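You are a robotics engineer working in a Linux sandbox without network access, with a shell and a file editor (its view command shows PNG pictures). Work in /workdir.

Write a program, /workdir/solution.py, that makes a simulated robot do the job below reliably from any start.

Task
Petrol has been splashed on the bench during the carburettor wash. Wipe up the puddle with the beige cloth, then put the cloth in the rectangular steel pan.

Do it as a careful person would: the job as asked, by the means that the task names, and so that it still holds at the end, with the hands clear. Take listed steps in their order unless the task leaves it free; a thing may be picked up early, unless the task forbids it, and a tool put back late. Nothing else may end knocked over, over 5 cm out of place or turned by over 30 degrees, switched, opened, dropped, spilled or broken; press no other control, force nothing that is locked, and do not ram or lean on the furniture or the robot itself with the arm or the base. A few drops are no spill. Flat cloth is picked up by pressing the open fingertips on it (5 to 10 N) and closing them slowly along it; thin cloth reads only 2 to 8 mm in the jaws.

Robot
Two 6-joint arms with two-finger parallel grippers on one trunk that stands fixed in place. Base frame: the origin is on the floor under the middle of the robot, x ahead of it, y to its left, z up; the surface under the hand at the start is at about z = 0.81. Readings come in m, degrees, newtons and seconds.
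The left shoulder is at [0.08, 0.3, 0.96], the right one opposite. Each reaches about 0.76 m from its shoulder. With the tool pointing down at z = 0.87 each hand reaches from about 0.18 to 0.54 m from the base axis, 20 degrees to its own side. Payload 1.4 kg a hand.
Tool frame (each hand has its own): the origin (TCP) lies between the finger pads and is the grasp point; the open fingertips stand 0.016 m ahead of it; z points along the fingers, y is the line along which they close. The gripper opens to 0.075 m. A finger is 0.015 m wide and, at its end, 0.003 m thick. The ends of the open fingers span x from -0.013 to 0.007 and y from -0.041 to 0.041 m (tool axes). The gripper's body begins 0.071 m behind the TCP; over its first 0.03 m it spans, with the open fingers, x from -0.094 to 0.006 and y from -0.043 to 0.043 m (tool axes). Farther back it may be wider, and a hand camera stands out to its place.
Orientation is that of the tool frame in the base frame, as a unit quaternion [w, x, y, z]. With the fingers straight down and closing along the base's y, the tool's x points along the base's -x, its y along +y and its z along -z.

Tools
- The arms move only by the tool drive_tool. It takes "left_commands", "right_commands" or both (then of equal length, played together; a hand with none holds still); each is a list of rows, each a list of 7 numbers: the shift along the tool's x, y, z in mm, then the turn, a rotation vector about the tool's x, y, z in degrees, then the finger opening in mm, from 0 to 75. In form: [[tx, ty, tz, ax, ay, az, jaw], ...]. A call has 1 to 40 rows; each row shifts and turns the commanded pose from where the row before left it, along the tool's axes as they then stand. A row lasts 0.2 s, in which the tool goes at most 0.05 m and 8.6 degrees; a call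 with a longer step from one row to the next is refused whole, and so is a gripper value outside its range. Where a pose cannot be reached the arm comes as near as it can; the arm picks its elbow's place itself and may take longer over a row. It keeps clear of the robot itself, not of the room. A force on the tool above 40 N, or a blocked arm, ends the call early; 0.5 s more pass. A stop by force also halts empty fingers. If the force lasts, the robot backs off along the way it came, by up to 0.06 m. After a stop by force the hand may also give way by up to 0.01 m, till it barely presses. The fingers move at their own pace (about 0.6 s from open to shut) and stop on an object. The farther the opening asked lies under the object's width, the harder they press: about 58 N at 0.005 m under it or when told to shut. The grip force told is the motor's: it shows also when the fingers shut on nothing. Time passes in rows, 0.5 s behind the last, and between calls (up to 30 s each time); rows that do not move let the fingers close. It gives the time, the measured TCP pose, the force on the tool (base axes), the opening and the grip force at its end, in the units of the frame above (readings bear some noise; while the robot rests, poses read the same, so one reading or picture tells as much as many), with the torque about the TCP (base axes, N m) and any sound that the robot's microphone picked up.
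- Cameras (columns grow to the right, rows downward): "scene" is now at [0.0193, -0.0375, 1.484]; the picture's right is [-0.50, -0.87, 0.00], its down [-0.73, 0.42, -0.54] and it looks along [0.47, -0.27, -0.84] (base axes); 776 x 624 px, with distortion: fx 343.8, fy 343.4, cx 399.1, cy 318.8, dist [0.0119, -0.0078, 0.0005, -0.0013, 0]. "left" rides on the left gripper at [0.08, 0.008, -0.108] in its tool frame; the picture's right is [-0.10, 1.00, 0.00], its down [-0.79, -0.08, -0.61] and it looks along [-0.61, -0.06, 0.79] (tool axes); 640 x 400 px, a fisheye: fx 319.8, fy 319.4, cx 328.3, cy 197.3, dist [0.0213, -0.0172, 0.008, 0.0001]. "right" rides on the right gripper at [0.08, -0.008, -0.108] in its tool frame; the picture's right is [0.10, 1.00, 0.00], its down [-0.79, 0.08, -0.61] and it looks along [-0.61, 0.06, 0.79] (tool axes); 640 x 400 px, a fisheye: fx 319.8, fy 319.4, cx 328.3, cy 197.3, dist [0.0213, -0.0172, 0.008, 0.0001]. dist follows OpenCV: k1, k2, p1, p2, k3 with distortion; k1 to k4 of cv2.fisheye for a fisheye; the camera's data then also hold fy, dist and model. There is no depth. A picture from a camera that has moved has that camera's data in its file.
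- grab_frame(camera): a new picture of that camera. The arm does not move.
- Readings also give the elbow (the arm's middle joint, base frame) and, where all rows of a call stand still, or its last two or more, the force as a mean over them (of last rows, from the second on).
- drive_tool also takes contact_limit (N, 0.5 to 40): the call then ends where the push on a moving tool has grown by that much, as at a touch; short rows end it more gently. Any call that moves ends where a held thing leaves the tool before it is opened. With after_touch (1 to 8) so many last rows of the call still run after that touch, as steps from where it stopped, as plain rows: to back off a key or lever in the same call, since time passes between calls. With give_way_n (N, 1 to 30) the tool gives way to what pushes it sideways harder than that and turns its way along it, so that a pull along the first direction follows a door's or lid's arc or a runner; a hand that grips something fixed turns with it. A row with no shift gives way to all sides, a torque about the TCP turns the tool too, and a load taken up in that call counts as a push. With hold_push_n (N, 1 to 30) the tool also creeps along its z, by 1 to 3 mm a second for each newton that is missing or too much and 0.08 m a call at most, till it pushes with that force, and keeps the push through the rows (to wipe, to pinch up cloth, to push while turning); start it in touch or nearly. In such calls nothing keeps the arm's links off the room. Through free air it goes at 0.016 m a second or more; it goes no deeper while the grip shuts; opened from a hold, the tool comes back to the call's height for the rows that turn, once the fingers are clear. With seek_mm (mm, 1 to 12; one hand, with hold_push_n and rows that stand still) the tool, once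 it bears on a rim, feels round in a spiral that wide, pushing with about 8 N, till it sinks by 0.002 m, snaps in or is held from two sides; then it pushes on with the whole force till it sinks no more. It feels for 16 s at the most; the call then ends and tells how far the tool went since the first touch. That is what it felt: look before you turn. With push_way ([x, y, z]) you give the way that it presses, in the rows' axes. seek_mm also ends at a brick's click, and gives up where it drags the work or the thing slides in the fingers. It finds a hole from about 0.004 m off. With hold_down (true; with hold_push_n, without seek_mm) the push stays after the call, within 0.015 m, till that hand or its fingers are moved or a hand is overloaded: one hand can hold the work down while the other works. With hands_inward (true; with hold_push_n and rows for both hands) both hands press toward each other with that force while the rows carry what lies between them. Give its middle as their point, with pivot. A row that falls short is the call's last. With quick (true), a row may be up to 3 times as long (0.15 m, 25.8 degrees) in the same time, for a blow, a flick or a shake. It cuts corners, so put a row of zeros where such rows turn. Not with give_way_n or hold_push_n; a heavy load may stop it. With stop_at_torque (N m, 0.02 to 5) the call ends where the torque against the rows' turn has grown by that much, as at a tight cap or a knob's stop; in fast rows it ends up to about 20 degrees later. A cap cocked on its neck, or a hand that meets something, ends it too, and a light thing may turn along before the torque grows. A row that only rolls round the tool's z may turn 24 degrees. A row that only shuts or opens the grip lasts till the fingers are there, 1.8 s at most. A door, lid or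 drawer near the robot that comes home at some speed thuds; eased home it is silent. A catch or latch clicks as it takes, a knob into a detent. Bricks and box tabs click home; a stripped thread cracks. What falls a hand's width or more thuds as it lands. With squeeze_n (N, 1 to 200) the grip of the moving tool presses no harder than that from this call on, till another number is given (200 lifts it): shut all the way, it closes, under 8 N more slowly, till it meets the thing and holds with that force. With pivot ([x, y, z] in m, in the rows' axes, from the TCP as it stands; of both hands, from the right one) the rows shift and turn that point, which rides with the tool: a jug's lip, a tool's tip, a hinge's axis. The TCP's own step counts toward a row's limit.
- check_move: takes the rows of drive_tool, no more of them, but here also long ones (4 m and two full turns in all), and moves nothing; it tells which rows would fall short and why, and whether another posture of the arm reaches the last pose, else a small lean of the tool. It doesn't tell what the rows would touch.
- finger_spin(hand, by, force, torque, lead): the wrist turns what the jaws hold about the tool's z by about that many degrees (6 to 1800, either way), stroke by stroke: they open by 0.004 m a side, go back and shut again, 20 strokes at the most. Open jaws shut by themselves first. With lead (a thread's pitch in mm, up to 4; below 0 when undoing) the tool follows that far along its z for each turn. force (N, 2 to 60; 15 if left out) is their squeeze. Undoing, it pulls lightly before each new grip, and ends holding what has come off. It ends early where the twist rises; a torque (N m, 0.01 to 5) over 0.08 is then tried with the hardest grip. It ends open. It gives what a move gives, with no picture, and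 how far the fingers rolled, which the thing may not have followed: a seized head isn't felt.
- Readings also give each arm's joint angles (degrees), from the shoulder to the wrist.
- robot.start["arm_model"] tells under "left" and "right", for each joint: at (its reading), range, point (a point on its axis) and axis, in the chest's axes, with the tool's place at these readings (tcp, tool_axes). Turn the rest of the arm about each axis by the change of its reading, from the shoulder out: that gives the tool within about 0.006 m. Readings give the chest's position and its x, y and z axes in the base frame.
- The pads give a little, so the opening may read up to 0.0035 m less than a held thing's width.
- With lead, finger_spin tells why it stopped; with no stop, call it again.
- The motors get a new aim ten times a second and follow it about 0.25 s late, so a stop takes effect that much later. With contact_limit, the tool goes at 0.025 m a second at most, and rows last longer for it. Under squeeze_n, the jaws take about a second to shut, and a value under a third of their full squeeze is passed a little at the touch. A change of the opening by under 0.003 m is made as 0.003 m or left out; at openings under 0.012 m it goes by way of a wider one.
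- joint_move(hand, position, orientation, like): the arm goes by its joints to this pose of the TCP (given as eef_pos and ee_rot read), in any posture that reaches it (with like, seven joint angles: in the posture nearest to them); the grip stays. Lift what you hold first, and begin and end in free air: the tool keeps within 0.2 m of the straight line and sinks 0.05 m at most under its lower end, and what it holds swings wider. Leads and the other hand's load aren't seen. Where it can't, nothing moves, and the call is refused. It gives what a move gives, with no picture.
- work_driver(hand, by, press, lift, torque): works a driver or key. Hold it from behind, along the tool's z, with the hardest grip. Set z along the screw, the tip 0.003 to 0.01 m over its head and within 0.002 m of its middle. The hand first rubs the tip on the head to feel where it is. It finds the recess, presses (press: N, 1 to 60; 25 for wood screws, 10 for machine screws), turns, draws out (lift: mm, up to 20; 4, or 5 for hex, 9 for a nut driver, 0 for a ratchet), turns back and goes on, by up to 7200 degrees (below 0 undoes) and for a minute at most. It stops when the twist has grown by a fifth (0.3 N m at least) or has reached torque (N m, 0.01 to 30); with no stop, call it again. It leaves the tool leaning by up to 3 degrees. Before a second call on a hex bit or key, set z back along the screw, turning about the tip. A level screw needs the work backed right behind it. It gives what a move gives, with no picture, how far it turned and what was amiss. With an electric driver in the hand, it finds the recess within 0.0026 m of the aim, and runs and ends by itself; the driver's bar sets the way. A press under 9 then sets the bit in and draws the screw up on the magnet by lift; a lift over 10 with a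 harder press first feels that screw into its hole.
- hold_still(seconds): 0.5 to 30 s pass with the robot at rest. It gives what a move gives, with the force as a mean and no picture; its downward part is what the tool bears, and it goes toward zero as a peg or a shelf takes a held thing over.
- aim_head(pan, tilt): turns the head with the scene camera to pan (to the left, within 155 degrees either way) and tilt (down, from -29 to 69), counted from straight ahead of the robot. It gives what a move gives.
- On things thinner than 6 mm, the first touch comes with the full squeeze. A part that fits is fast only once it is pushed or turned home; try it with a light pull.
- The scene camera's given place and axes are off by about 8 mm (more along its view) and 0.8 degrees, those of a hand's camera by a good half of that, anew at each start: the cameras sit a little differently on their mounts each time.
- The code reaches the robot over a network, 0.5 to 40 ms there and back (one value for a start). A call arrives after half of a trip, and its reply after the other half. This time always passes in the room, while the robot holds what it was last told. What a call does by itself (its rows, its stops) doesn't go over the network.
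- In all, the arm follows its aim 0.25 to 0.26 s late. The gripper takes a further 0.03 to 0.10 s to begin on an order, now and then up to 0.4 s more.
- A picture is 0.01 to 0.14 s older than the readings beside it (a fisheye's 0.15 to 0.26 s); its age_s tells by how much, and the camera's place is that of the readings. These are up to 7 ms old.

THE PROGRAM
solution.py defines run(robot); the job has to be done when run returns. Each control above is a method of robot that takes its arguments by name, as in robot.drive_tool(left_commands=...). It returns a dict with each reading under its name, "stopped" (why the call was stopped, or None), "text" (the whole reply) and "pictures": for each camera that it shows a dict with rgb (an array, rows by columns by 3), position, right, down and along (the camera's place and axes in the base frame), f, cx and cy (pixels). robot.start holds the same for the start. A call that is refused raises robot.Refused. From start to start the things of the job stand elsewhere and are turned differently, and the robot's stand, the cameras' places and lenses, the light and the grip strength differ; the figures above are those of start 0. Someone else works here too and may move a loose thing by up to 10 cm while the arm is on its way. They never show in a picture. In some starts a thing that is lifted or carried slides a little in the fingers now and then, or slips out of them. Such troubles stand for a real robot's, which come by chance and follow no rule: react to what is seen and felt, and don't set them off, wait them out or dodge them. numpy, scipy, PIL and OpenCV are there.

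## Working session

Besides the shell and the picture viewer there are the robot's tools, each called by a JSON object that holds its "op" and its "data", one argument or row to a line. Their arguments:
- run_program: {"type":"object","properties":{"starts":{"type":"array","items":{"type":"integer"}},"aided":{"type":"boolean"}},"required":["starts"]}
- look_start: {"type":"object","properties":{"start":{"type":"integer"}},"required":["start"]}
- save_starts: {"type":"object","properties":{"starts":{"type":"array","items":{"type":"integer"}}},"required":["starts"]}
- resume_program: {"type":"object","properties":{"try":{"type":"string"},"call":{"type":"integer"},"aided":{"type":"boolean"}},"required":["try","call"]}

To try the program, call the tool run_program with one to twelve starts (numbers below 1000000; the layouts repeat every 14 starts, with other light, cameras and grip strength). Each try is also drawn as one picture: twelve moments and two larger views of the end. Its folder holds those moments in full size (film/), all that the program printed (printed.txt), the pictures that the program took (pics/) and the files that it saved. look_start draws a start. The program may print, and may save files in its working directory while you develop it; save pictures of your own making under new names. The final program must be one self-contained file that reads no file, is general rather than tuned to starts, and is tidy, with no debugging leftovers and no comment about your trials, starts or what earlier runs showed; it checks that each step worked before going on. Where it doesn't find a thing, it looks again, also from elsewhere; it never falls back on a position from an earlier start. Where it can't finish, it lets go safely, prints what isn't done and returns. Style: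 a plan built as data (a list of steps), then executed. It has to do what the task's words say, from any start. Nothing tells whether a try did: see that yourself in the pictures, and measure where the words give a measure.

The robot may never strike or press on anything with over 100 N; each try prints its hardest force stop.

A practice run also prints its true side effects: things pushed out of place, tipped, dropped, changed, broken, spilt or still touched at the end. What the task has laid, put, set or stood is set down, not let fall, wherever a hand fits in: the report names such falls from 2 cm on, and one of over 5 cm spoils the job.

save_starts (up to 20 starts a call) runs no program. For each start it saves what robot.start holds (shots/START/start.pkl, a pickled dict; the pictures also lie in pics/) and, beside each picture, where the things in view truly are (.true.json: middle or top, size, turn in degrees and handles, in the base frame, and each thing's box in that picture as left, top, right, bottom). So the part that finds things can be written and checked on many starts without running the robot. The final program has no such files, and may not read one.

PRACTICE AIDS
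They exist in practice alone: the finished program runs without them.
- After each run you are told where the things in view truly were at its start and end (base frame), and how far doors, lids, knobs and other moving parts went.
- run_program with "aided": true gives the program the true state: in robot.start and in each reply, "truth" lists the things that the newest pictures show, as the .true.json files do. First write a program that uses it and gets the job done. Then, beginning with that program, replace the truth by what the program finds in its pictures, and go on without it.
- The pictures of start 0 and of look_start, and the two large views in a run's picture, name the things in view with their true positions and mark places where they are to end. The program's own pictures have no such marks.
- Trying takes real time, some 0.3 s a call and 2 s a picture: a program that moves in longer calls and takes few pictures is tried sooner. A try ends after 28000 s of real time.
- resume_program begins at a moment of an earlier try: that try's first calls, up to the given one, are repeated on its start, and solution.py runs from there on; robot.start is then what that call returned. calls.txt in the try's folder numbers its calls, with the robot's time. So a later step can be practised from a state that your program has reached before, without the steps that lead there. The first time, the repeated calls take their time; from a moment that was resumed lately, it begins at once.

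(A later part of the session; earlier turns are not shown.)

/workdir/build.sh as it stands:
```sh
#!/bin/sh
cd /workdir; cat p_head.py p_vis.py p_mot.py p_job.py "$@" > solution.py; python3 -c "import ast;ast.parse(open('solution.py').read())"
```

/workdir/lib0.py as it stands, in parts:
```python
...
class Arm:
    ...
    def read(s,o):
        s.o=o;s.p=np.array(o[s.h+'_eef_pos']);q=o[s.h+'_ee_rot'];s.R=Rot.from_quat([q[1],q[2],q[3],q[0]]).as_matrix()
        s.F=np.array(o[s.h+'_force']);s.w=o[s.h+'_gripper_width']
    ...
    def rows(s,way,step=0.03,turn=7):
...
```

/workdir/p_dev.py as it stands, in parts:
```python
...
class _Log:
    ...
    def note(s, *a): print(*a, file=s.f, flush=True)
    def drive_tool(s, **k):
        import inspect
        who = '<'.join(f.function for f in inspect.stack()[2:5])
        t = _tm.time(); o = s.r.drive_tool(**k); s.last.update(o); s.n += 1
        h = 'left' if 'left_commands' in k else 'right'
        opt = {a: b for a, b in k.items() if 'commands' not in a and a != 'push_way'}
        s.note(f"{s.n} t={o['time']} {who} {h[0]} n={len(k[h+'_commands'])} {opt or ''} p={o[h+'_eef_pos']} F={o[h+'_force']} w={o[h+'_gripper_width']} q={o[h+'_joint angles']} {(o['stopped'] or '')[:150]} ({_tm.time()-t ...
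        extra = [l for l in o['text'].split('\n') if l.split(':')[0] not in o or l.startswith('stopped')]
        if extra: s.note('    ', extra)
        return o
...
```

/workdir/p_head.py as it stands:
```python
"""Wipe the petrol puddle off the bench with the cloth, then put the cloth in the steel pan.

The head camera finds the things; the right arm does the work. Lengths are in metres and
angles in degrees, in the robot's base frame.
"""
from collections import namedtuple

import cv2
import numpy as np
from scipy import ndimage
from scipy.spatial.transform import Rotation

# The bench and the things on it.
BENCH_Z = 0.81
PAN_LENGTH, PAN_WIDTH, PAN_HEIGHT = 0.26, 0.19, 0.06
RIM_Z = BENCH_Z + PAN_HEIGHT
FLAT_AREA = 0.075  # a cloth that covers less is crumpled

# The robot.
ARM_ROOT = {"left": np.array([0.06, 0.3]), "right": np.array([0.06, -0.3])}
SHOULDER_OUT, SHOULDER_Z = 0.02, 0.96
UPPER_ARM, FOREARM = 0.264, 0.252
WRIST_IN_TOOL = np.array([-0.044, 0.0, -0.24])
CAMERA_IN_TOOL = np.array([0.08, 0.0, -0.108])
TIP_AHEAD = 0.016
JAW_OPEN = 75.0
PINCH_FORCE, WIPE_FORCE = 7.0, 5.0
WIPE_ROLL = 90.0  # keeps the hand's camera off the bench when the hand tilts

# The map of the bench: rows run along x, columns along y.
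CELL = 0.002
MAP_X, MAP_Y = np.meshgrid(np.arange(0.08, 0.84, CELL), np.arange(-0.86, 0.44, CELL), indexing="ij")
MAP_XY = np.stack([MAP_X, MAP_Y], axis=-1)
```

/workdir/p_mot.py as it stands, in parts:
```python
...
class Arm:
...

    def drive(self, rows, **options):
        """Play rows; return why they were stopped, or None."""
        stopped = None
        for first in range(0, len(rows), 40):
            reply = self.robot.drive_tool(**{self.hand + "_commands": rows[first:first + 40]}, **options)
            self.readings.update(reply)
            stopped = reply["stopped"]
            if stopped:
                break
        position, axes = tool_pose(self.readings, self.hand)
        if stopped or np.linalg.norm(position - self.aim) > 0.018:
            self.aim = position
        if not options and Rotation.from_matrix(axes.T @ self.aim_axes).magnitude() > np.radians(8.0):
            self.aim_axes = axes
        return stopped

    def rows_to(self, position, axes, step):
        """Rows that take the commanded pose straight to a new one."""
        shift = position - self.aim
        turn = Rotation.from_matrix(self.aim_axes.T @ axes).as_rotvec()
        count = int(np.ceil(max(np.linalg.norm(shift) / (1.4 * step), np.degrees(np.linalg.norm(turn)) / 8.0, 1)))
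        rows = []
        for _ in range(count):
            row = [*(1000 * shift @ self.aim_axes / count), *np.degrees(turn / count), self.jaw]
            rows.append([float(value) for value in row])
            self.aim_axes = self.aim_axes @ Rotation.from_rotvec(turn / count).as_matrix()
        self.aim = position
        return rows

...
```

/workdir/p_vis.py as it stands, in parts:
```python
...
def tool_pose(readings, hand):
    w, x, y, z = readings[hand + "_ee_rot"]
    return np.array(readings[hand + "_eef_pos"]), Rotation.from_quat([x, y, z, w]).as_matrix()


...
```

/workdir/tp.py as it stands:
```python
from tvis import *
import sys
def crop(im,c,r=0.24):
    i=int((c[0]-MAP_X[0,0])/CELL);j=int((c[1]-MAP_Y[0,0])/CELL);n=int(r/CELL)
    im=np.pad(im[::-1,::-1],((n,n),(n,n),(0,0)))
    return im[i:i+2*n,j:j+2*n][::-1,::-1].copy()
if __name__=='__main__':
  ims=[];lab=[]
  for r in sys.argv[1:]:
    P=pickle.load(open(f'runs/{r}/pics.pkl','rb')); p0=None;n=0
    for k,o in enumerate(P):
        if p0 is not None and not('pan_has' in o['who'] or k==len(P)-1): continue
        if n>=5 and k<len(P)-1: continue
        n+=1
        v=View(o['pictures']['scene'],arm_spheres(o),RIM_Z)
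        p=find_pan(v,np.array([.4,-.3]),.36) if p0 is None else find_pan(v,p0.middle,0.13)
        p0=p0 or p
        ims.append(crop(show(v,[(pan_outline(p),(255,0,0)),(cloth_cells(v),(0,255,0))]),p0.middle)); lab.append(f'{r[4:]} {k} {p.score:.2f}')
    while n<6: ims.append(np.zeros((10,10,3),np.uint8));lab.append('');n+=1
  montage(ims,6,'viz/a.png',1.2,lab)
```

```bash
cd /workdir && python3 - <<'EOF'
import pickle
for r in ['007_start0','007_start2','007_start3','007_start4']:
  P=pickle.load(open(f'/workdir/runs/{r}/pics.pkl','rb'))
  seen={}
  for i,o in enumerate(P):
    for k in o:
        if ('reach' in k or 'stopped in' in k) and seen.get(k)!=o[k]: print(r,i,k,':',o[k]); seen[k]=o[k]
EOF
grep -n "follow<move<search" runs/007_start[234]/log.txt | cut -c1-200 | head -20
```

```text
007_start0 3 stopped in row 9 (right hand) : the force on the tool changed by as much as was asked; the commanded pose now lies on the row's line, as far along as the tool got
007_start0 3 stopped in row 8 (right hand) : the force on the tool changed by as much as was asked; the commanded pose now lies on the row's line, as far along as the tool got
007_start0 3 right hand out of reach, approached as far as the arm can : row 1 (row 1: joint 4 at its end (1 is at the shoulder); short by 0.021 m and 3.0 degrees)
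007_start0 9 stopped in row 16 (right hand) : the force on the tool changed by as much as was asked; the commanded pose now lies on the row's line, as far along as the tool got
007_start2 3 stopped in row 9 (right hand) : the force on the tool changed by as much as was asked; the commanded pose now lies on the row's line, as far along as the tool got
007_start2 3 stopped in row 11 (right hand) : the force on the tool changed by as much as was asked; the commanded pose now lies on the row's line, as far along as the tool got
007_start2 3 right hand out of reach, approached as far as the arm can : row 2 (row 2: the arm is stretched; short by 0.01 m and 4.0 degrees)
007_start2 9 stopped in row 16 (right hand) : the force on the tool changed by as much as was asked; the commanded pose now lies on the row's line, as far along as the tool got
007_start3 3 stopped in row 9 (right hand) : the force on the tool changed by as much as was asked; the commanded pose now lies on the row's line, as far along as the tool got
007_start3 3 stopped in row 10 (right hand) : the force on the tool changed by as much as was asked; the commanded pose now lies on the row's line, as far along as the tool got
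007_start3 3 right hand out of reach, approached as far as the arm can : row 8 (row 8: joint 4 at its end (1 is at the shoulder); short by 0.026 m and 4.0 degrees)
007_start3 4 right hand out of reach, approached as far as the arm can : row 2 (row 2: joint 4 at its end (1 is at the shoulder); short by 0.003 m and 4.0 degrees)
007_start4 3 stopped in row 9 (right hand) : the force on the tool changed by as much as was asked; the commanded pose now lies on the row's line, as far along as the tool got
007_start4 3 stopped in row 8 (right hand) : the force on the tool changed by as much as was asked; the commanded pose now lies on the row's line, as far along as the tool got
007_start4 3 right hand out of reach, approached as far as the arm can : row 1 (row 1: joint 4 at its end (1 is at the shoulder); short by 0.022 m and 4.0 degrees)
runs/007_start2/log.txt:6:6 t=9.7 follow<move<search r n=12  p=[0.1669, -0.5683, 1.0783] F=[0.9, 0.9, -0.4] w=0.075 q=[-68.3, 1.9, 0.0, 79.2, 82.1, 90.1, 0.2]  (2s)
runs/007_start2/log.txt:10:9 t=13.0 follow<move<search r n=1  p=[0.1667, -0.5683, 1.0783] F=[2.8, -1.8, 1.7] w=0.075 q=[-68.3, 1.9, 0.0, 79.2, 82.1, 90.1, 0.2]  (1s)
runs/007_start2/log.txt:33:31 t=66.0 follow<move<search r n=8  p=[0.3937, -0.2124, 1.1461] F=[-2.4, 0.7, -5.0] w=0.0056 q=[5.2, 2.0, 0.0, 69.0, 82.5, 85.2, 80.3]  (9s)
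runs/007_start2/log.txt:44:39 t=79.1 follow<move<search r n=9  p=[0.3832, -0.2116, 1.1424] F=[0.9, -0.6, -2.2] w=0.0056 q=[13.8, 6.0, 0.0, 61.6, 82.0, 88.5, 5.5]  (8s)
runs/007_start2/log.txt:57:49 t=96.4 follow<move<search r n=9  p=[0.1623, -0.574, 1.0702] F=[2.7, -3.7, 3.1] w=0.0446 q=[-70.5, 0.6, 0.0, 82.7, 78.5, 87.5, -2.7]  (1s)
runs/007_start3/log.txt:6:6 t=9.4 follow<move<search r n=12  p=[0.1689, -0.5697, 1.0783] F=[1.9, -3.6, 3.1] w=0.0749 q=[-67.9, 2.5, 0.0, 78.6, 82.3, 90.2, 0.0]  (3s)
runs/007_start3/log.txt:10:9 t=12.9 follow<move<search r n=1  p=[0.1687, -0.5697, 1.0782] F=[1.6, -2.5, 2.9] w=0.0749 q=[-67.9, 2.5, 0.0, 78.6, 82.3, 90.2, 0.0]  (2s)
runs/007_start3/log.txt:31:29 t=61.2 follow<move<search r n=8  p=[0.4005, -0.1904, 1.1513] F=[-0.5, 1.4, -2.3] w=0.0043 q=[8.8, 8.8, 0.0, 58.7, 88.2, 85.6, 78.9]  (12s)
runs/007_start3/log.txt:45:41 t=89.0 follow<move<search r n=16  p=[0.1636, -0.5665, 1.0693] F=[2.9, -5.9, 4.7] w=0.0452 q=[-68.8, -0.3, 0.0, 83.8, 78.9, 89.3, -2.1]  (3s)
runs/007_start4/log.txt:6:6 t=9.6 follow<move<search r n=12  p=[0.1701, -0.5705, 1.0784] F=[2.9, -5.4, 4.3] w=0.0751 q=[-67.8, 2.5, 0.0, 78.5, 82.1, 90.1, -0.1]  (3s)
runs/007_start4/log.txt:10:9 t=12.9 follow<move<search r n=1  p=[0.1697, -0.5701, 1.0784] F=[0.5, -3.3, 3.1] w=0.0751 q=[-67.8, 2.4, 0.0, 78.6, 82.1, 90.1, -0.1]  (1s)
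runs/007_start4/log.txt:30:28 t=59.7 follow<move<search r n=7  p=[0.3667, -0.0229, 1.1008] F=[0.7, 0.4, -1.7] w=0.0043 q=[34.3, 22.8, 0.0, 51.4, 87.2, 85.6, 79.4]  (3s)
runs/007_start4/log.txt:31:29 t=61.8 follow<move<search r n=8  p=[0.3851, -0.2153, 1.1503] F=[2.7, 0.8, 1.7] w=0.0043 q=[5.2, 1.1, 0.0, 68.4, 84.3, 86.0, 80.6]  (9s)
runs/007_start4/log.txt:42:37 t=75.2 follow<move<search r n=12  p=[0.3842, -0.2124, 1.1393] F=[0.8, -1.1, -0.7] w=0.0043 q=[7.6, 3.4, 0.0, 66.8, 82.0, 86.8, 51.7]  (14s)
runs/007_start4/log.txt:54:45 t=88.4 follow<move<search r n=11  p=[0.384, -0.2119, 1.1426] F=[-0.3, -0.7, -0.8] w=0.0043 q=[7.8, 3.5, 0.0, 66.0, 82.3, 86.8, 51.0]  (15s)
runs/007_start4/log.txt:66:53 t=101.6 follow<move<search r n=11  p=[0.3836, -0.2127, 1.1431] F=[-1.6, 0.5, -3.4] w=0.0043 q=[7.5, 3.3, 0.0, 66.1, 82.3, 86.6, 51.8]  (14s)
runs/007_start4/log.txt:78:61 t=114.7 follow<move<search r n=11  p=[0.3829, -0.2125, 1.1407] F=[-5.5, -0.3, -7.1] w=0.0043 q=[7.6, 2.7, 0.0, 67.5, 81.4, 86.7, 51.8]  (14s)
runs/007_start4/log.txt:90:69 t=127.9 follow<move<search r n=11  p=[0.3829, -0.2123, 1.1425] F=[2.5, 0.8, 3.2] w=0.0043 q=[7.5, 3.1, 0.0, 66.5, 82.2, 86.4, 51.7]  (14s)
runs/007_start4/log.txt:102:77 t=140.9 follow<move<search r n=11  p=[0.383, -0.2114, 1.1397] F=[1.0, -0.3, -1.0] w=0.0043 q=[7.7, 2.9, 0.0, 67.4, 81.5, 86.5, 51.6]  (12s)
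```

```bash
cd /workdir && python3 - <<'EOF'
m=open('p_mot.py').read()
a=m.index("    def drive(self"); b=m.index("    def rows_to")
m=m[:a]+'''    def drive(self, rows, **options):
        """Play rows; return why they were stopped, or None."""
        for first in range(0, len(rows), 40):
            reply = self.robot.drive_tool(**{self.hand + "_commands": rows[first:first + 40]}, **options)
            self.readings.update(reply)
            cut_short = reply["stopped"] or "out of reach" in reply["text"]
            if cut_short:
                break
        position, axes = tool_pose(self.readings, self.hand)
        if cut_short or np.linalg.norm(position - self.aim) > 0.018:
            self.aim = position
        astray = Rotation.from_matrix(axes.T @ self.aim_axes).magnitude() > np.radians(8.0)
        if (cut_short or astray) and not options:
            self.aim_axes = axes
        return reply["stopped"]

'''+m[b:]
open('p_mot.py','w').write(m)
d=open('p_dev.py').read()
d=d.replace("""        s.note(f"{s.n} t=""","""        A = inspect.stack()[1].frame.f_locals.get('self'); dev = ''
        if A is not None:
            pp, ax = tool_pose(o, h); dev = f"dp={((pp-A.aim)*1000).round().astype(int).tolist()} da={np.degrees(Rotation.from_matrix(A.aim_axes.T@ax).as_rotvec()).round().astype(int).tolist()}"
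        s.note(f"{s.n} {dev} t=""")
d=d.replace("""extra = [l for l in o['text'].split('\\n') if l.split(':')[0] not in o or l.startswith('stopped')]""","""extra = [l for l in o['text'].split('\\n') if not l.startswith(('left_', 'right_', 'time', 'chest', 'head', 'stopped in row', 'left joints', 'right joints'))]""")
d=d.replace("[:150]","[:70]")
open('p_dev.py','w').write(d)
EOF
./build.sh p_dev.py; cat p_dev.py
```

```text
# ---- development logging
import pickle as _pk, time as _tm
_run = run
class _Log:
    def __init__(s, robot):
        s.r = robot; s.start = robot.start; s.Refused = robot.Refused; s.last = dict(robot.start); s.pics = []; s.f = open('log.txt', 'w'); s.n = 0
    def note(s, *a): print(*a, file=s.f, flush=True)
    def drive_tool(s, **k):
        import inspect
        who = '<'.join(f.function for f in inspect.stack()[2:5])
        t = _tm.time(); o = s.r.drive_tool(**k); s.last.update(o); s.n += 1
        h = 'left' if 'left_commands' in k else 'right'
        opt = {a: b for a, b in k.items() if 'commands' not in a and a != 'push_way'}
        A = inspect.stack()[1].frame.f_locals.get('self'); dev = ''
        if A is not None:
            pp, ax = tool_pose(o, h); dev = f"dp={((pp-A.aim)*1000).round().astype(int).tolist()} da={np.degrees(Rotation.from_matrix(A.aim_axes.T@ax).as_rotvec()).round().astype(int).tolist()}"
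        s.note(f"{s.n} {dev} t={o['time']} {who} {h[0]} n={len(k[h+'_commands'])} {opt or ''} p={o[h+'_eef_pos']} F={o[h+'_force']} w={o[h+'_gripper_width']} q={o[h+'_joint angles']} {(o['stopped'] or '')[:70]} ({_tm.time()-t:.0f}s)")
        extra = [l for l in o['text'].split('\n') if not l.startswith(('left_', 'right_', 'time', 'chest', 'head', 'stopped in row', 'left joints', 'right joints'))]
        if extra: s.note('    ', extra)
        return o
    def aim_head(s, **k):
        o = s.r.aim_head(**k); s.last.update(o); s.n += 1; s.note(s.n, 'head', k); return o
    def grab_frame(s, **k):
        import inspect
        who = '<'.join(f.function for f in inspect.stack()[2:4])
        o = s.r.grab_frame(**k); s.n += 1; s.note(s.n, 'picture', len(s.pics), who)
        s.pics.append({**s.last, **o, 'who': who}); _pk.dump(s.pics, open('pics.pkl', 'wb')); return o
def run(robot):
    global find_pan
    L = _Log(robot); _fp = find_pan
    def find_pan(*a):
        p = _fp(*a); L.note('     pan', p.middle.round(3), p.yaw, round(p.score, 2)); return p
    global looks_the_same
    _ls = looks_the_same
    def looks_the_same(*a):
        r = _ls(*a); L.note('     same', r); return r
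    _run(L)
```

{"op": "run_program", "data": {
  "starts": [32,33,34,35,36,38,39,41]
}}

```text
start 32: the program ran to its end; ended at 77 s after 38 calls; force stops 0; side effects: none; picture: runs/008_start32/film.png
truly, at the start (base frame, m): microfibre cloth middle [0.441, -0.171, 0.813], its own corners [[0.254, -0.026, 0.816], [0.296, -0.347, 0.813], [0.617, -0.31, 0.817], [0.575, 0.01, 0.813]], 100% lying open; steel drain pan middle [0.293, -0.527, 0.84], turned 80.0 degrees; vice screw bar middle [0.367, 0.385, 0.856], turned to 0.0 degrees (shut 0.0, open 200.0); vice jaw middle [0.442, 0.385, 0.88], slid to 0.0 (shut 0.0, open 0.08); water jug middle [0.545, -0.52, 0.915], turned 110.0 degrees; yellow fuse tub middle [0.714, -0.3, 0.835], turned -90.0 degrees
truly, at the end (base frame, m): microfibre cloth middle [0.295, -0.515, 0.837], its own corners [[0.296, -0.493, 0.816], [0.224, -0.44, 0.839], [0.31, -0.595, 0.817], [0.336, -0.629, 0.817]], 23% lying open; steel drain pan middle [0.293, -0.527, 0.84], turned 80.0 degrees; vice screw bar middle [0.367, 0.385, 0.856], turned to 0.0 degrees (shut 0.0, open 200.0); vice jaw middle [0.442, 0.385, 0.88], slid to 0.0 (shut 0.0, open 0.08); water jug middle [0.545, -0.52, 0.915], turned 110.0 degrees
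truly, parts that move: vice screw bar turns from 0 (shut) to 200 (open) degrees: 0 at the start, 0 to 0 on the way, 0 at the end; vice jaw slides from 0 (shut) to 80 (open) mm: 0 at the start, 0 to 0 on the way, 0 at the end; choke lever turns from 0 (shut) to 60 (open) degrees: 0 at the start, 0 to 0 on the way, 0 at the end
Done: the puddle is wiped up and the cloth lies in the pan.

start 33: the program ran to its end; ended at 76 s after 39 calls; force stops 0; side effects: none; picture: runs/008_start33/film.png
truly, at the start (base frame, m): microfibre cloth middle [0.441, -0.171, 0.813], its own corners [[0.254, -0.026, 0.816], [0.296, -0.347, 0.813], [0.617, -0.31, 0.817], [0.575, 0.01, 0.813]], 100% lying open; steel drain pan middle [0.313, -0.48, 0.84], turned 0.0 degrees; vice screw bar middle [0.367, 0.385, 0.856], turned to 0.0 degrees (shut 0.0, open 200.0); vice jaw middle [0.442, 0.385, 0.88], slid to 0.0 (shut 0.0, open 0.08); water jug middle [0.553, -0.52, 0.915], turned 110.0 degrees; yellow fuse tub middle [0.723, -0.3, 0.835], turned -90.0 degrees
truly, at the end (base frame, m): microfibre cloth middle [0.301, -0.462, 0.839], its own corners [[0.26, -0.485, 0.817], [0.216, -0.547, 0.817], [0.378, -0.492, 0.817], [0.41, -0.431, 0.817]], 22% lying open; steel drain pan middle [0.313, -0.48, 0.84], turned 0.0 degrees; vice screw bar middle [0.367, 0.385, 0.856], turned to 0.0 degrees (shut 0.0, open 200.0); vice jaw middle [0.442, 0.385, 0.88], slid to 0.0 (shut 0.0, open 0.08); water jug middle [0.553, -0.52, 0.915], turned 110.0 degrees
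truly, parts that move: vice screw bar turns from 0 (shut) to 200 (open) degrees: 0 at the start, 0 to 0 on the way, 0 at the end; vice jaw slides from 0 (shut) to 80 (open) mm: 0 at the start, 0 to 0 on the way, 0 at the end; choke lever turns from 0 (shut) to 60 (open) degrees: 0 at the start, 0 to 0 on the way, 0 at the end
Done: the puddle is wiped up and the cloth lies in the pan.

start 34: the program ran to its end; ended at 79 s after 39 calls; force stops 0; side effects: none; picture: runs/008_start34/film.png
truly, at the start (base frame, m): microfibre cloth middle [0.441, -0.171, 0.813], its own corners [[0.254, -0.026, 0.816], [0.296, -0.347, 0.813], [0.617, -0.31, 0.817], [0.575, 0.01, 0.813]], 100% lying open; steel drain pan middle [0.327, -0.532, 0.84], turned 144.0 degrees; vice screw bar middle [0.367, 0.385, 0.856], turned to 0.0 degrees (shut 0.0, open 200.0); vice jaw middle [0.442, 0.385, 0.88], slid to 0.0 (shut 0.0, open 0.08); water jug middle [0.6, -0.567, 0.915], turned 110.0 degrees; yellow fuse tub middle [0.77, -0.347, 0.835], turned -90.0 degrees
truly, at the end (base frame, m): microfibre cloth middle [0.351, -0.53, 0.839], its own corners [[0.348, -0.503, 0.817], [0.246, -0.526, 0.817], [0.387, -0.548, 0.818], [0.468, -0.536, 0.819]], 25% lying open; steel drain pan middle [0.327, -0.532, 0.84], turned 144.0 degrees; vice screw bar middle [0.367, 0.385, 0.856], turned to 0.0 degrees (shut 0.0, open 200.0); vice jaw middle [0.442, 0.385, 0.88], slid to 0.0 (shut 0.0, open 0.08)
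truly, parts that move: vice screw bar turns from 0 (shut) to 200 (open) degrees: 0 at the start, 0 to 0 on the way, 0 at the end; vice jaw slides from 0 (shut) to 80 (open) mm: 0 at the start, 0 to 0 on the way, 0 at the end; choke lever turns from 0 (shut) to 60 (open) degrees: 0 at the start, 0 to 0 on the way, 0 at the end
Done: the puddle is wiped up and the cloth lies in the pan.

start 35: the program ran to its end; ended at 84 s after 38 calls; force stops 0; side effects: none; picture: runs/008_start35/film.png
truly, at the start (base frame, m): microfibre cloth middle [0.441, -0.171, 0.813], its own corners [[0.254, -0.026, 0.816], [0.296, -0.347, 0.813], [0.617, -0.31, 0.817], [0.575, 0.01, 0.813]], 100% lying open; steel drain pan middle [0.353, -0.5, 0.84], turned 9.0 degrees; vice screw bar middle [0.367, 0.385, 0.856], turned to 0.0 degrees (shut 0.0, open 200.0); vice jaw middle [0.442, 0.385, 0.88], slid to 0.0 (shut 0.0, open 0.08); water jug middle [0.6, -0.568, 0.915], turned 110.0 degrees; yellow fuse tub middle [0.77, -0.349, 0.835], turned -90.0 degrees
truly, at the end (base frame, m): microfibre cloth middle [0.343, -0.506, 0.837], its own corners [[0.279, -0.55, 0.819], [0.265, -0.517, 0.817], [0.305, -0.535, 0.817], [0.412, -0.456, 0.816]], 25% lying open; steel drain pan middle [0.353, -0.5, 0.84], turned 9.0 degrees; vice screw bar middle [0.367, 0.385, 0.856], turned to 0.0 degrees (shut 0.0, open 200.0); vice jaw middle [0.442, 0.385, 0.88], slid to 0.0 (shut 0.0, open 0.08)
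truly, parts that move: vice screw bar turns from 0 (shut) to 200 (open) degrees: 0 at the start, 0 to 0 on the way, 0 at the end; vice jaw slides from 0 (shut) to 80 (open) mm: 0 at the start, 0 to 0 on the way, 0 at the end; choke lever turns from 0 (shut) to 60 (open) degrees: 0 at the start, 0 to 0 on the way, 0 at the end
Done: the puddle is wiped up and the cloth lies in the pan.

start 36: the program ran to its end; ended at 82 s after 41 calls; force stops 0; side effects: none; picture: runs/008_start36/film.png
truly, at the start (base frame, m): microfibre cloth middle [0.441, -0.121, 0.813], its own corners [[0.254, 0.024, 0.816], [0.296, -0.297, 0.813], [0.617, -0.26, 0.817], [0.575, 0.06, 0.813]], 100% lying open; steel drain pan middle [0.344, -0.482, 0.84], turned 84.0 degrees; vice screw bar middle [0.367, 0.435, 0.856], turned to 0.0 degrees (shut 0.0, open 200.0); vice jaw middle [0.442, 0.435, 0.88], slid to 0.0 (shut 0.0, open 0.08); water jug middle [0.551, -0.47, 0.915], turned 110.0 degrees; yellow fuse tub middle [0.721, -0.25, 0.835], turned -90.0 degrees
truly, at the end (base frame, m): microfibre cloth middle [0.36, -0.478, 0.838], its own corners [[0.334, -0.47, 0.817], [0.278, -0.409, 0.817], [0.386, -0.581, 0.824], [0.375, -0.576, 0.817]], 22% lying open; steel drain pan middle [0.344, -0.482, 0.84], turned 84.0 degrees; vice screw bar middle [0.367, 0.435, 0.856], turned to 0.0 degrees (shut 0.0, open 200.0); vice jaw middle [0.442, 0.435, 0.88], slid to 0.0 (shut 0.0, open 0.08); water jug middle [0.551, -0.47, 0.915], turned 110.0 degrees
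truly, parts that move: vice screw bar turns from 0 (shut) to 200 (open) degrees: 0 at the start, 0 to 0 on the way, 0 at the end; vice jaw slides from 0 (shut) to 80 (open) mm: 0 at the start, 0 to 0 on the way, 0 at the end; choke lever turns from 0 (shut) to 60 (open) degrees: 0 at the start, 0 to 0 on the way, 0 at the end
Done: the puddle is wiped up and the cloth lies in the pan.

start 38: the program ran to its end; ended at 76 s after 38 calls; force stops 0; side effects: none; picture: runs/008_start38/film.png
truly, at the start (base frame, m): microfibre cloth middle [0.441, -0.171, 0.813], its own corners [[0.254, -0.026, 0.816], [0.296, -0.347, 0.813], [0.617, -0.31, 0.817], [0.575, 0.01, 0.813]], 100% lying open; steel drain pan middle [0.32, -0.489, 0.84], turned 95.0 degrees; vice screw bar middle [0.367, 0.385, 0.856], turned to 0.0 degrees (shut 0.0, open 200.0); vice jaw middle [0.442, 0.385, 0.88], slid to 0.0 (shut 0.0, open 0.08); water jug middle [0.541, -0.52, 0.915], turned 110.0 degrees; yellow fuse tub middle [0.711, -0.3, 0.835], turned -90.0 degrees
truly, at the end (base frame, m): microfibre cloth middle [0.298, -0.481, 0.839], its own corners [[0.26, -0.456, 0.824], [0.232, -0.418, 0.817], [0.329, -0.544, 0.816], [0.321, -0.555, 0.818]], 20% lying open; steel drain pan middle [0.32, -0.489, 0.84], turned 95.0 degrees; vice screw bar middle [0.367, 0.385, 0.856], turned to 0.0 degrees (shut 0.0, open 200.0); vice jaw middle [0.442, 0.385, 0.88], slid to 0.0 (shut 0.0, open 0.08); water jug middle [0.541, -0.52, 0.915], turned 110.0 degrees
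truly, parts that move: vice screw bar turns from 0 (shut) to 200 (open) degrees: 0 at the start, 0 to 0 on the way, 0 at the end; vice jaw slides from 0 (shut) to 80 (open) mm: 0 at the start, 0 to 0 on the way, 0 at the end; choke lever turns from 0 (shut) to 60 (open) degrees: 0 at the start, 0 to 0 on the way, 0 at the end
Done: the puddle is wiped up and the cloth lies in the pan.

start 39: the program ran to its end; ended at 80 s after 38 calls; force stops 0; side effects: none; picture: runs/008_start39/film.png
truly, at the start (base frame, m): microfibre cloth middle [0.441, -0.171, 0.813], its own corners [[0.254, -0.026, 0.816], [0.296, -0.347, 0.813], [0.617, -0.31, 0.817], [0.575, 0.01, 0.813]], 100% lying open; steel drain pan middle [0.371, -0.503, 0.84], turned 16.0 degrees; vice screw bar middle [0.367, 0.385, 0.856], turned to 0.0 degrees (shut 0.0, open 200.0); vice jaw middle [0.442, 0.385, 0.88], slid to 0.0 (shut 0.0, open 0.08); water jug middle [0.649, -0.52, 0.915], turned 110.0 degrees; yellow fuse tub middle [0.819, -0.3, 0.835], turned -90.0 degrees
truly, at the end (base frame, m): microfibre cloth middle [0.392, -0.496, 0.841], its own corners [[0.367, -0.538, 0.825], [0.344, -0.595, 0.818], [0.461, -0.457, 0.823], [0.463, -0.467, 0.817]], 20% lying open; steel drain pan middle [0.371, -0.503, 0.84], turned 16.0 degrees; vice screw bar middle [0.367, 0.385, 0.856], turned to 0.0 degrees (shut 0.0, open 200.0); vice jaw middle [0.442, 0.385, 0.88], slid to 0.0 (shut 0.0, open 0.08)
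truly, parts that move: vice screw bar turns from 0 (shut) to 200 (open) degrees: 0 at the start, 0 to 0 on the way, 0 at the end; vice jaw slides from 0 (shut) to 80 (open) mm: 0 at the start, 0 to 0 on the way, 0 at the end; choke lever turns from 0 (shut) to 60 (open) degrees: 0 at the start, 0 to 0 on the way, 0 at the end
Done: the puddle is wiped up and the cloth lies in the pan.

start 41: the program ran to its end; ended at 244 s after 128 calls; force stops 0; side effects: none; picture: runs/008_start41/film.png
truly, at the start (base frame, m): microfibre cloth middle [0.441, -0.171, 0.813], its own corners [[0.254, -0.026, 0.816], [0.296, -0.347, 0.813], [0.617, -0.31, 0.817], [0.575, 0.01, 0.813]], 100% lying open; steel drain pan middle [0.327, -0.505, 0.84], turned 74.0 degrees; vice screw bar middle [0.367, 0.385, 0.856], turned to 0.0 degrees (shut 0.0, open 200.0); vice jaw middle [0.442, 0.385, 0.88], slid to 0.0 (shut 0.0, open 0.08); water jug middle [0.6, -0.576, 0.915], turned 110.0 degrees; yellow fuse tub middle [0.77, -0.357, 0.835], turned -90.0 degrees
truly, at the end (base frame, m): microfibre cloth middle [0.388, -0.201, 0.833], its own corners [[0.365, -0.23, 0.812], [0.341, -0.243, 0.812], [0.409, -0.186, 0.813], [0.439, -0.105, 0.813]], 23% lying open; steel drain pan middle [0.327, -0.505, 0.84], turned 74.0 degrees; vice screw bar middle [0.367, 0.385, 0.856], turned to 0.0 degrees (shut 0.0, open 200.0); vice jaw middle [0.442, 0.385, 0.88], slid to 0.0 (shut 0.0, open 0.08)
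truly, parts that move: vice screw bar turns from 0 (shut) to 200 (open) degrees: 0 at the start, 0 to 0 on the way, 0 at the end; vice jaw slides from 0 (shut) to 80 (open) mm: 0 at the start, 0 to 0 on the way, 0 at the end; choke lever turns from 0 (shut) to 60 (open) degrees: 0 at the start, 0 to 0 on the way, 0 at the end
put the cloth in the pan: the pan is not where it was seen
put the cloth in the pan: the pan is not where it was seen
put the cloth in the pan: the pan is not where it was seen
put the cloth in the pan: the pan is not where it was seen
put the cloth in the pan: the pan is not where it was seen
put the cloth in the pan: the pan is not where it was seen
Not done: put the cloth in the pan
```

```bash
cd /workdir; sed -n 1,75p runs/008_start41/log.txt | cut -c1-260
```

```text
1 dp=[-4, -1, -4] da=[0, 1, 0] t=1.2 rise<park_left_arm<run l n=3  p=[0.3021, 0.2973, 0.941] F=[-0.7, 0.1, -3.4] w=0.0751 q=[0.3, 4.5, 0.0, 108.9, 67.3, 89.5, -0.3]  (2s)
2 dp=[-2, 0, -4] da=[0, 1, 0] t=2.1 follow<move<rise l n=2  p=[0.3006, 0.2975, 0.9858] F=[-1.4, 0.7, -3.4] w=0.0751 q=[0.4, 3.3, 0.0, 100.0, 77.3, 89.7, -0.2]  (1s)
3 dp=[3, 3, 0] da=[0, 0, 0] t=3.9 follow<move<park_left_arm l n=6  p=[0.2267, 0.4174, 0.9996] F=[3.2, 2.9, 0.9] w=0.0751 q=[-35.0, -5.1, 0.0, 105.0, 80.2, 90.2, 0.0]  (2s)
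4 dp=[-2, 0, -6] da=[0, 1, 0] t=5.0 rise<search<find_puddle r n=3  p=[0.3969, -0.2975, 0.9379] F=[-0.8, -0.7, -2.8] w=0.0751 q=[0.3, 25.1, 0.0, 83.5, 72.0, 89.6, -0.3]  (1s)
5 dp=[0, 1, -7] da=[0, 1, 0] t=6.6 follow<move<rise r n=5  p=[0.3968, -0.2969, 1.0733] F=[-5.4, -1.2, -5.9] w=0.0751 q=[0.5, 12.3, 0.0, 68.6, 82.1, 90.0, -0.1]  (2s)
6 dp=[2, -1, -2] da=[0, 0, 0] t=9.5 follow<move<search r n=12  p=[0.1703, -0.5702, 1.0778] F=[1.9, -4.3, 4.1] w=0.0751 q=[-67.9, 2.8, 0.0, 78.4, 82.3, 89.9, -0.2]  (3s)
7 head {'pan': -25.0, 'tilt': 60.0}
8 picture 0 search<find_puddle
     pan [ 0.325 -0.526] 73.0 0.68
9 dp=[2, -1, -2] da=[0, 0, 0] t=13.1 follow<move<search r n=1  p=[0.1702, -0.5701, 1.0777] F=[0.7, -2.3, 2.3] w=0.0751 q=[-67.9, 2.8, 0.0, 78.4, 82.3, 89.9, -0.2]  (2s)
10 picture 1 search<pick_up_cloth
     pan [ 0.325 -0.526] 73.0 0.68
11 dp=[0, -3, 3] da=[0, 0, 0] t=17.5 follow<move<pick_up_cloth r n=16  p=[0.4443, -0.1788, 1.083] F=[-6.3, -2.5, -6.7] w=0.0751 q=[17.4, 25.2, 0.0, 49.3, 83.2, 89.8, 0.0]  (4s)
12 dp=[2, 0, 5] da=[0, -1, 0] t=19.6 follow<move<pick_up_cloth r n=8  p=[0.4459, -0.1761, 0.865] F=[-1.6, -0.3, 1.8] w=0.0751 q=[17.8, 42.6, 0.0, 72.3, 64.4, 89.8, -0.1]  (2s)
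13 picture 2 pick_up_cloth<run
14 dp=[-1, 0, 21] da=[0, 0, 0] t=22.5 touch_down<press_down<pick_up_cloth r n=9 {'contact_limit': 5.0} p=[0.4433, -0.1764, 0.8309] F=[-7.0, -3.3, 0.0] w=0.0751 q=[17.8, 44.7, 0.0, 76.7, 58.4, 89.8, -0.1] stopped in row 9 (right hand): the force on the tool cha
15 dp=[2, 0, -3] da=[0, -1, 0] t=23.8 set_jaw<press_down<pick_up_cloth r n=4 {'hold_push_n': 7.0} p=[0.4454, -0.176, 0.8282] F=[2.9, 0.3, 5.0] w=0.0751 q=[17.8, 44.8, 0.0, 77.1, 57.4, 89.8, -0.1]  (13s)
16 dp=[2, 1, -4] da=[0, -1, 0] t=32.6 set_jaw<pick_up_cloth<run r n=10 {'hold_push_n': 7.0} p=[0.4453, -0.1756, 0.8267] F=[2.6, 0.8, 10.2] w=0.0075 q=[17.8, 44.6, 0.0, 77.7, 56.7, 89.7, 0.0]  (91s)
17 dp=[-6, -2, -32] da=[0, 1, 0] t=33.7 rise<pick_up_cloth<run r n=3  p=[0.4391, -0.1777, 0.8546] F=[-2.3, -1.2, -3.3] w=0.0067 q=[17.8, 43.5, 0.0, 73.4, 64.2, 89.8, 0.0]  (11s)
18 dp=[4, 1, 1] da=[0, 2, 0] t=35.9 follow<move<rise r n=8  p=[0.4429, -0.1772, 1.0807] F=[-6.1, -2.1, -6.7] w=0.0067 q=[17.8, 27.4, 0.0, 46.1, 86.1, 90.0, -0.1]  (20s)
19 dp=[7, 1, 4] da=[1, 0, -1] t=39.4 follow<move<wipe r n=15  p=[0.3951, -0.2115, 1.1647] F=[6.3, 1.4, 7.3] w=0.0061 q=[5.5, 3.9, 0.0, 62.3, 85.9, 85.7, 80.9]  (36s)
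20 dp=[7, 0, 15] da=[-1, 0, 0] t=42.2 follow<move<wipe r n=11  p=[0.4153, -0.0814, 0.8848] F=[2.1, -0.4, 1.6] w=0.0061 q=[24.2, 16.1, 0.0, 113.7, 25.6, 86.6, 82.9]  (25s)
21 dp=[18, 6, 50] da=[-4, 0, 0] t=44.6 touch_down<press_down<wipe r n=11 {'contact_limit': 5.0} p=[0.4256, -0.0749, 0.8599] F=[-1.7, -0.6, 0.3] w=0.0061 q=[24.4, 19.4, 0.0, 117.2, 15.5, 86.4, 83.2] stopped in row 9 (right hand): the force on the tool changed b
22 dp=[2, 2, -2] da=[-5, 0, 0] t=46.0 set_jaw<press_down<wipe r n=4 {'hold_push_n': 5.0} p=[0.4276, -0.0732, 0.8576] F=[-1.6, -1.3, 4.4] w=0.0061 q=[24.5, 19.9, 0.0, 117.5, 14.1, 86.4, 83.2]  (17s)
23 dp=[24, 5, -7] da=[-10, -3, 1] t=53.5 follow<wipe<run r n=35 {'hold_push_n': 5.0} p=[0.4961, 0.1518, 0.8509] F=[-6.2, -9.2, 6.2] w=0.0061 q=[41.8, 57.3, 0.0, 59.1, 27.8, 89.3, 86.2]  (124s)
24 dp=[-22, -8, -50] da=[-4, -2, 0] t=54.7 rise<wipe<run r n=3  p=[0.4745, 0.1441, 0.8611] F=[-0.9, -2.1, -2.5] w=0.0061 q=[42.6, 56.3, 0.0, 55.6, 38.3, 89.2, 86.1]  (17s)
25 dp=[-8, -4, -6] da=[-2, -1, 0] t=55.7 follow<move<rise r n=2  p=[0.466, 0.1399, 0.9044] F=[10.5, 9.1, 0.3] w=0.0061 q=[42.7, 51.0, 0.0, 56.2, 42.1, 88.8, 86.2]  (11s)
26 dp=[-15, -4, -8] da=[-3, -1, -1] t=58.1 follow<move<wipe r n=9  p=[0.328, -0.0215, 1.0716] F=[4.0, 4.0, 3.9] w=0.0061 q=[38.8, 3.6, 0.0, 85.6, 64.2, 88.1, 83.9]  (20s)
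27 dp=[-19, -8, -12] da=[-2, 0, 0] t=60.2 follow<move<search r n=8  p=[0.3698, -0.2198, 1.149] F=[2.2, 1.4, 1.1] w=0.0061 q=[3.5, -7.2, 0.0, 79.1, 77.5, 83.8, 80.3]  (16s)
28 picture 3 search<check_bench
29 dp=[-1, 3, -10] da=[-1, 2, 1] t=63.2 follow<move<hover_over_pan r n=11  p=[0.324, -0.5225, 1.1509] F=[-1.9, 3.0, -5.7] w=0.0061 q=[-49.9, 2.2, 0.0, 67.9, 79.3, 82.8, 59.8]  (22s)
30 picture 4 hover_over_pan<put_cloth_in_pan
     pan [ 0.368 -0.486] 166.0 0.66
31 dp=[-4, 1, -7] da=[-2, -1, 2] t=67.0 follow<move<hover_over_pan r n=14  p=[0.3639, -0.4846, 1.1534] F=[-5.0, 1.9, -6.9] w=0.0061 q=[-30.4, 7.3, 0.0, 58.9, 79.1, 88.1, -14.4]  (29s)
32 picture 5 hover_over_pan<put_cloth_in_pan
     pan [ 0.328 -0.514] 73.0 0.61
     pan [ 0.328 -0.514] 74.0 0.61
33 dp=[1, -1, -2] da=[0, -2, 1] t=71.4 follow<move<search r n=10  p=[0.389, -0.2129, 1.1582] F=[4.1, 0.2, 4.3] w=0.0061 q=[16.9, 3.3, 0.0, 62.7, 78.2, 90.3, -14.5]  (33s)
34 picture 6 search<hover_over_pan
     pan [ 0.368 -0.488] 166.0 0.59
35 dp=[-3, 4, -6] da=[-2, -1, 1] t=74.4 follow<move<hover_over_pan r n=10  p=[0.3646, -0.4842, 1.1545] F=[2.4, -0.2, 3.5] w=0.0061 q=[-30.0, 7.3, 0.0, 58.8, 79.0, 88.5, -15.4]  (26s)
36 picture 7 hover_over_pan<put_cloth_in_pan
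     pan [ 0.328 -0.514] 73.0 0.61
     pan [ 0.328 -0.514] 73.0 0.6
37 dp=[-2, 1, -3] da=[0, -2, 1] t=78.6 follow<move<search r n=10  p=[0.386, -0.2107, 1.1576] F=[2.3, -0.5, 1.1] w=0.0061 q=[17.5, 3.0, 0.0, 62.9, 78.6, 90.7, -14.4]  (40s)
38 picture 8 search<hover_over_pan
     pan [ 0.368 -0.486] 166.0 0.58
39 dp=[-4, 2, -8] da=[-2, -1, 1] t=81.6 follow<move<hover_over_pan r n=10  p=[0.3645, -0.4839, 1.1531] F=[-4.2, 3.5, -6.2] w=0.0061 q=[-30.0, 6.9, 0.0, 59.6, 78.5, 88.5, -15.3]  (22s)
40 picture 9 hover_over_pan<put_cloth_in_pan
     pan [ 0.326 -0.514] 74.0 0.6
     pan [ 0.326 -0.514] 72.0 0.6
41 dp=[0, 0, -1] da=[0, -2, 1] t=86.0 follow<move<search r n=10  p=[0.3885, -0.2119, 1.1592] F=[-0.1, -0.6, -2.0] w=0.0061 q=[17.1, 3.4, 0.0, 62.4, 78.5, 90.5, -14.4]  (24s)
42 picture 10 search<hover_over_pan
     pan [ 0.368 -0.486] 166.0 0.59
43 dp=[-4, 1, -6] da=[-1, -1, 1] t=89.2 follow<move<hover_over_pan r n=10  p=[0.3645, -0.4849, 1.1547] F=[-0.2, 0.9, 0.0] w=0.0061 q=[-30.0, 7.5, 0.0, 58.4, 79.2, 88.7, -15.3]  (18s)
44 picture 11 hover_over_pan<put_cloth_in_pan
     pan [ 0.326 -0.514] 74.0 0.59
     pan [ 0.326 -0.514] 72.0 0.6
45 dp=[0, 1, 0] da=[0, -2, 1] t=93.5 follow<move<search r n=10  p=[0.3885, -0.2106, 1.1607] F=[-0.8, -1.1, -2.9] w=0.0061 q=[17.3, 3.5, 0.0, 61.8, 78.7, 90.6, -14.2]  (25s)
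46 picture 12 search<hover_over_pan
     pan [ 0.368 -0.486] 166.0 0.59
47 dp=[-1, 2, -7] da=[-2, -2, 1] t=96.5 follow<move<hover_over_pan r n=10  p=[0.3674, -0.4842, 1.1541] F=[-4.9, 2.4, -7.8] w=0.0061 q=[-29.8, 7.5, 0.0, 58.7, 78.7, 88.6, -15.1]  (16s)
48 picture 13 hover_over_pan<put_cloth_in_pan
     pan [ 0.326 -0.514] 74.0 0.6
     pan [ 0.326 -0.514] 74.0 0.6
49 dp=[-2, 0, -3] da=[0, -2, 1] t=100.8 follow<move<search r n=10  p=[0.3865, -0.2122, 1.1574] F=[3.5, 2.1, 4.9] w=0.0061 q=[17.2, 2.9, 0.0, 63.3, 78.3, 90.6, -14.3]  (24s)
50 picture 14 search<hover_over_pan
     pan [ 0.368 -0.486] 166.0 0.58
51 dp=[-4, 3, -7] da=[-2, -1, 1] t=103.9 follow<move<hover_over_pan r n=10  p=[0.3647, -0.4831, 1.1536] F=[-3.2, 3.1, -7.3] w=0.0061 q=[-29.8, 7.2, 0.0, 59.1, 78.9, 88.7, -15.1]  (17s)
52 picture 15 hover_over_pan<put_cloth_in_pan
     pan [ 0.326 -0.514] 74.0 0.6
     pan [ 0.326 -0.514] 72.0 0.6
53 dp=[0, 1, -2] da=[0, -2, 1] t=108.3 follow<move<search r n=10  p=[0.388, -0.211, 1.1591] F=[5.0, 1.2, 4.3] w=0.0061 q=[17.2, 3.4, 0.0, 62.3, 78.6, 90.5, -14.3]  (23s)
54 picture 16 search<hover_over_pan
     pan [ 0.368 -0.486] 166.0 0.58
```

```bash
cd /workdir && python3 tp.py 008_start41 008_start34 008_start39 008_start36
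```

```text
(no output)
```

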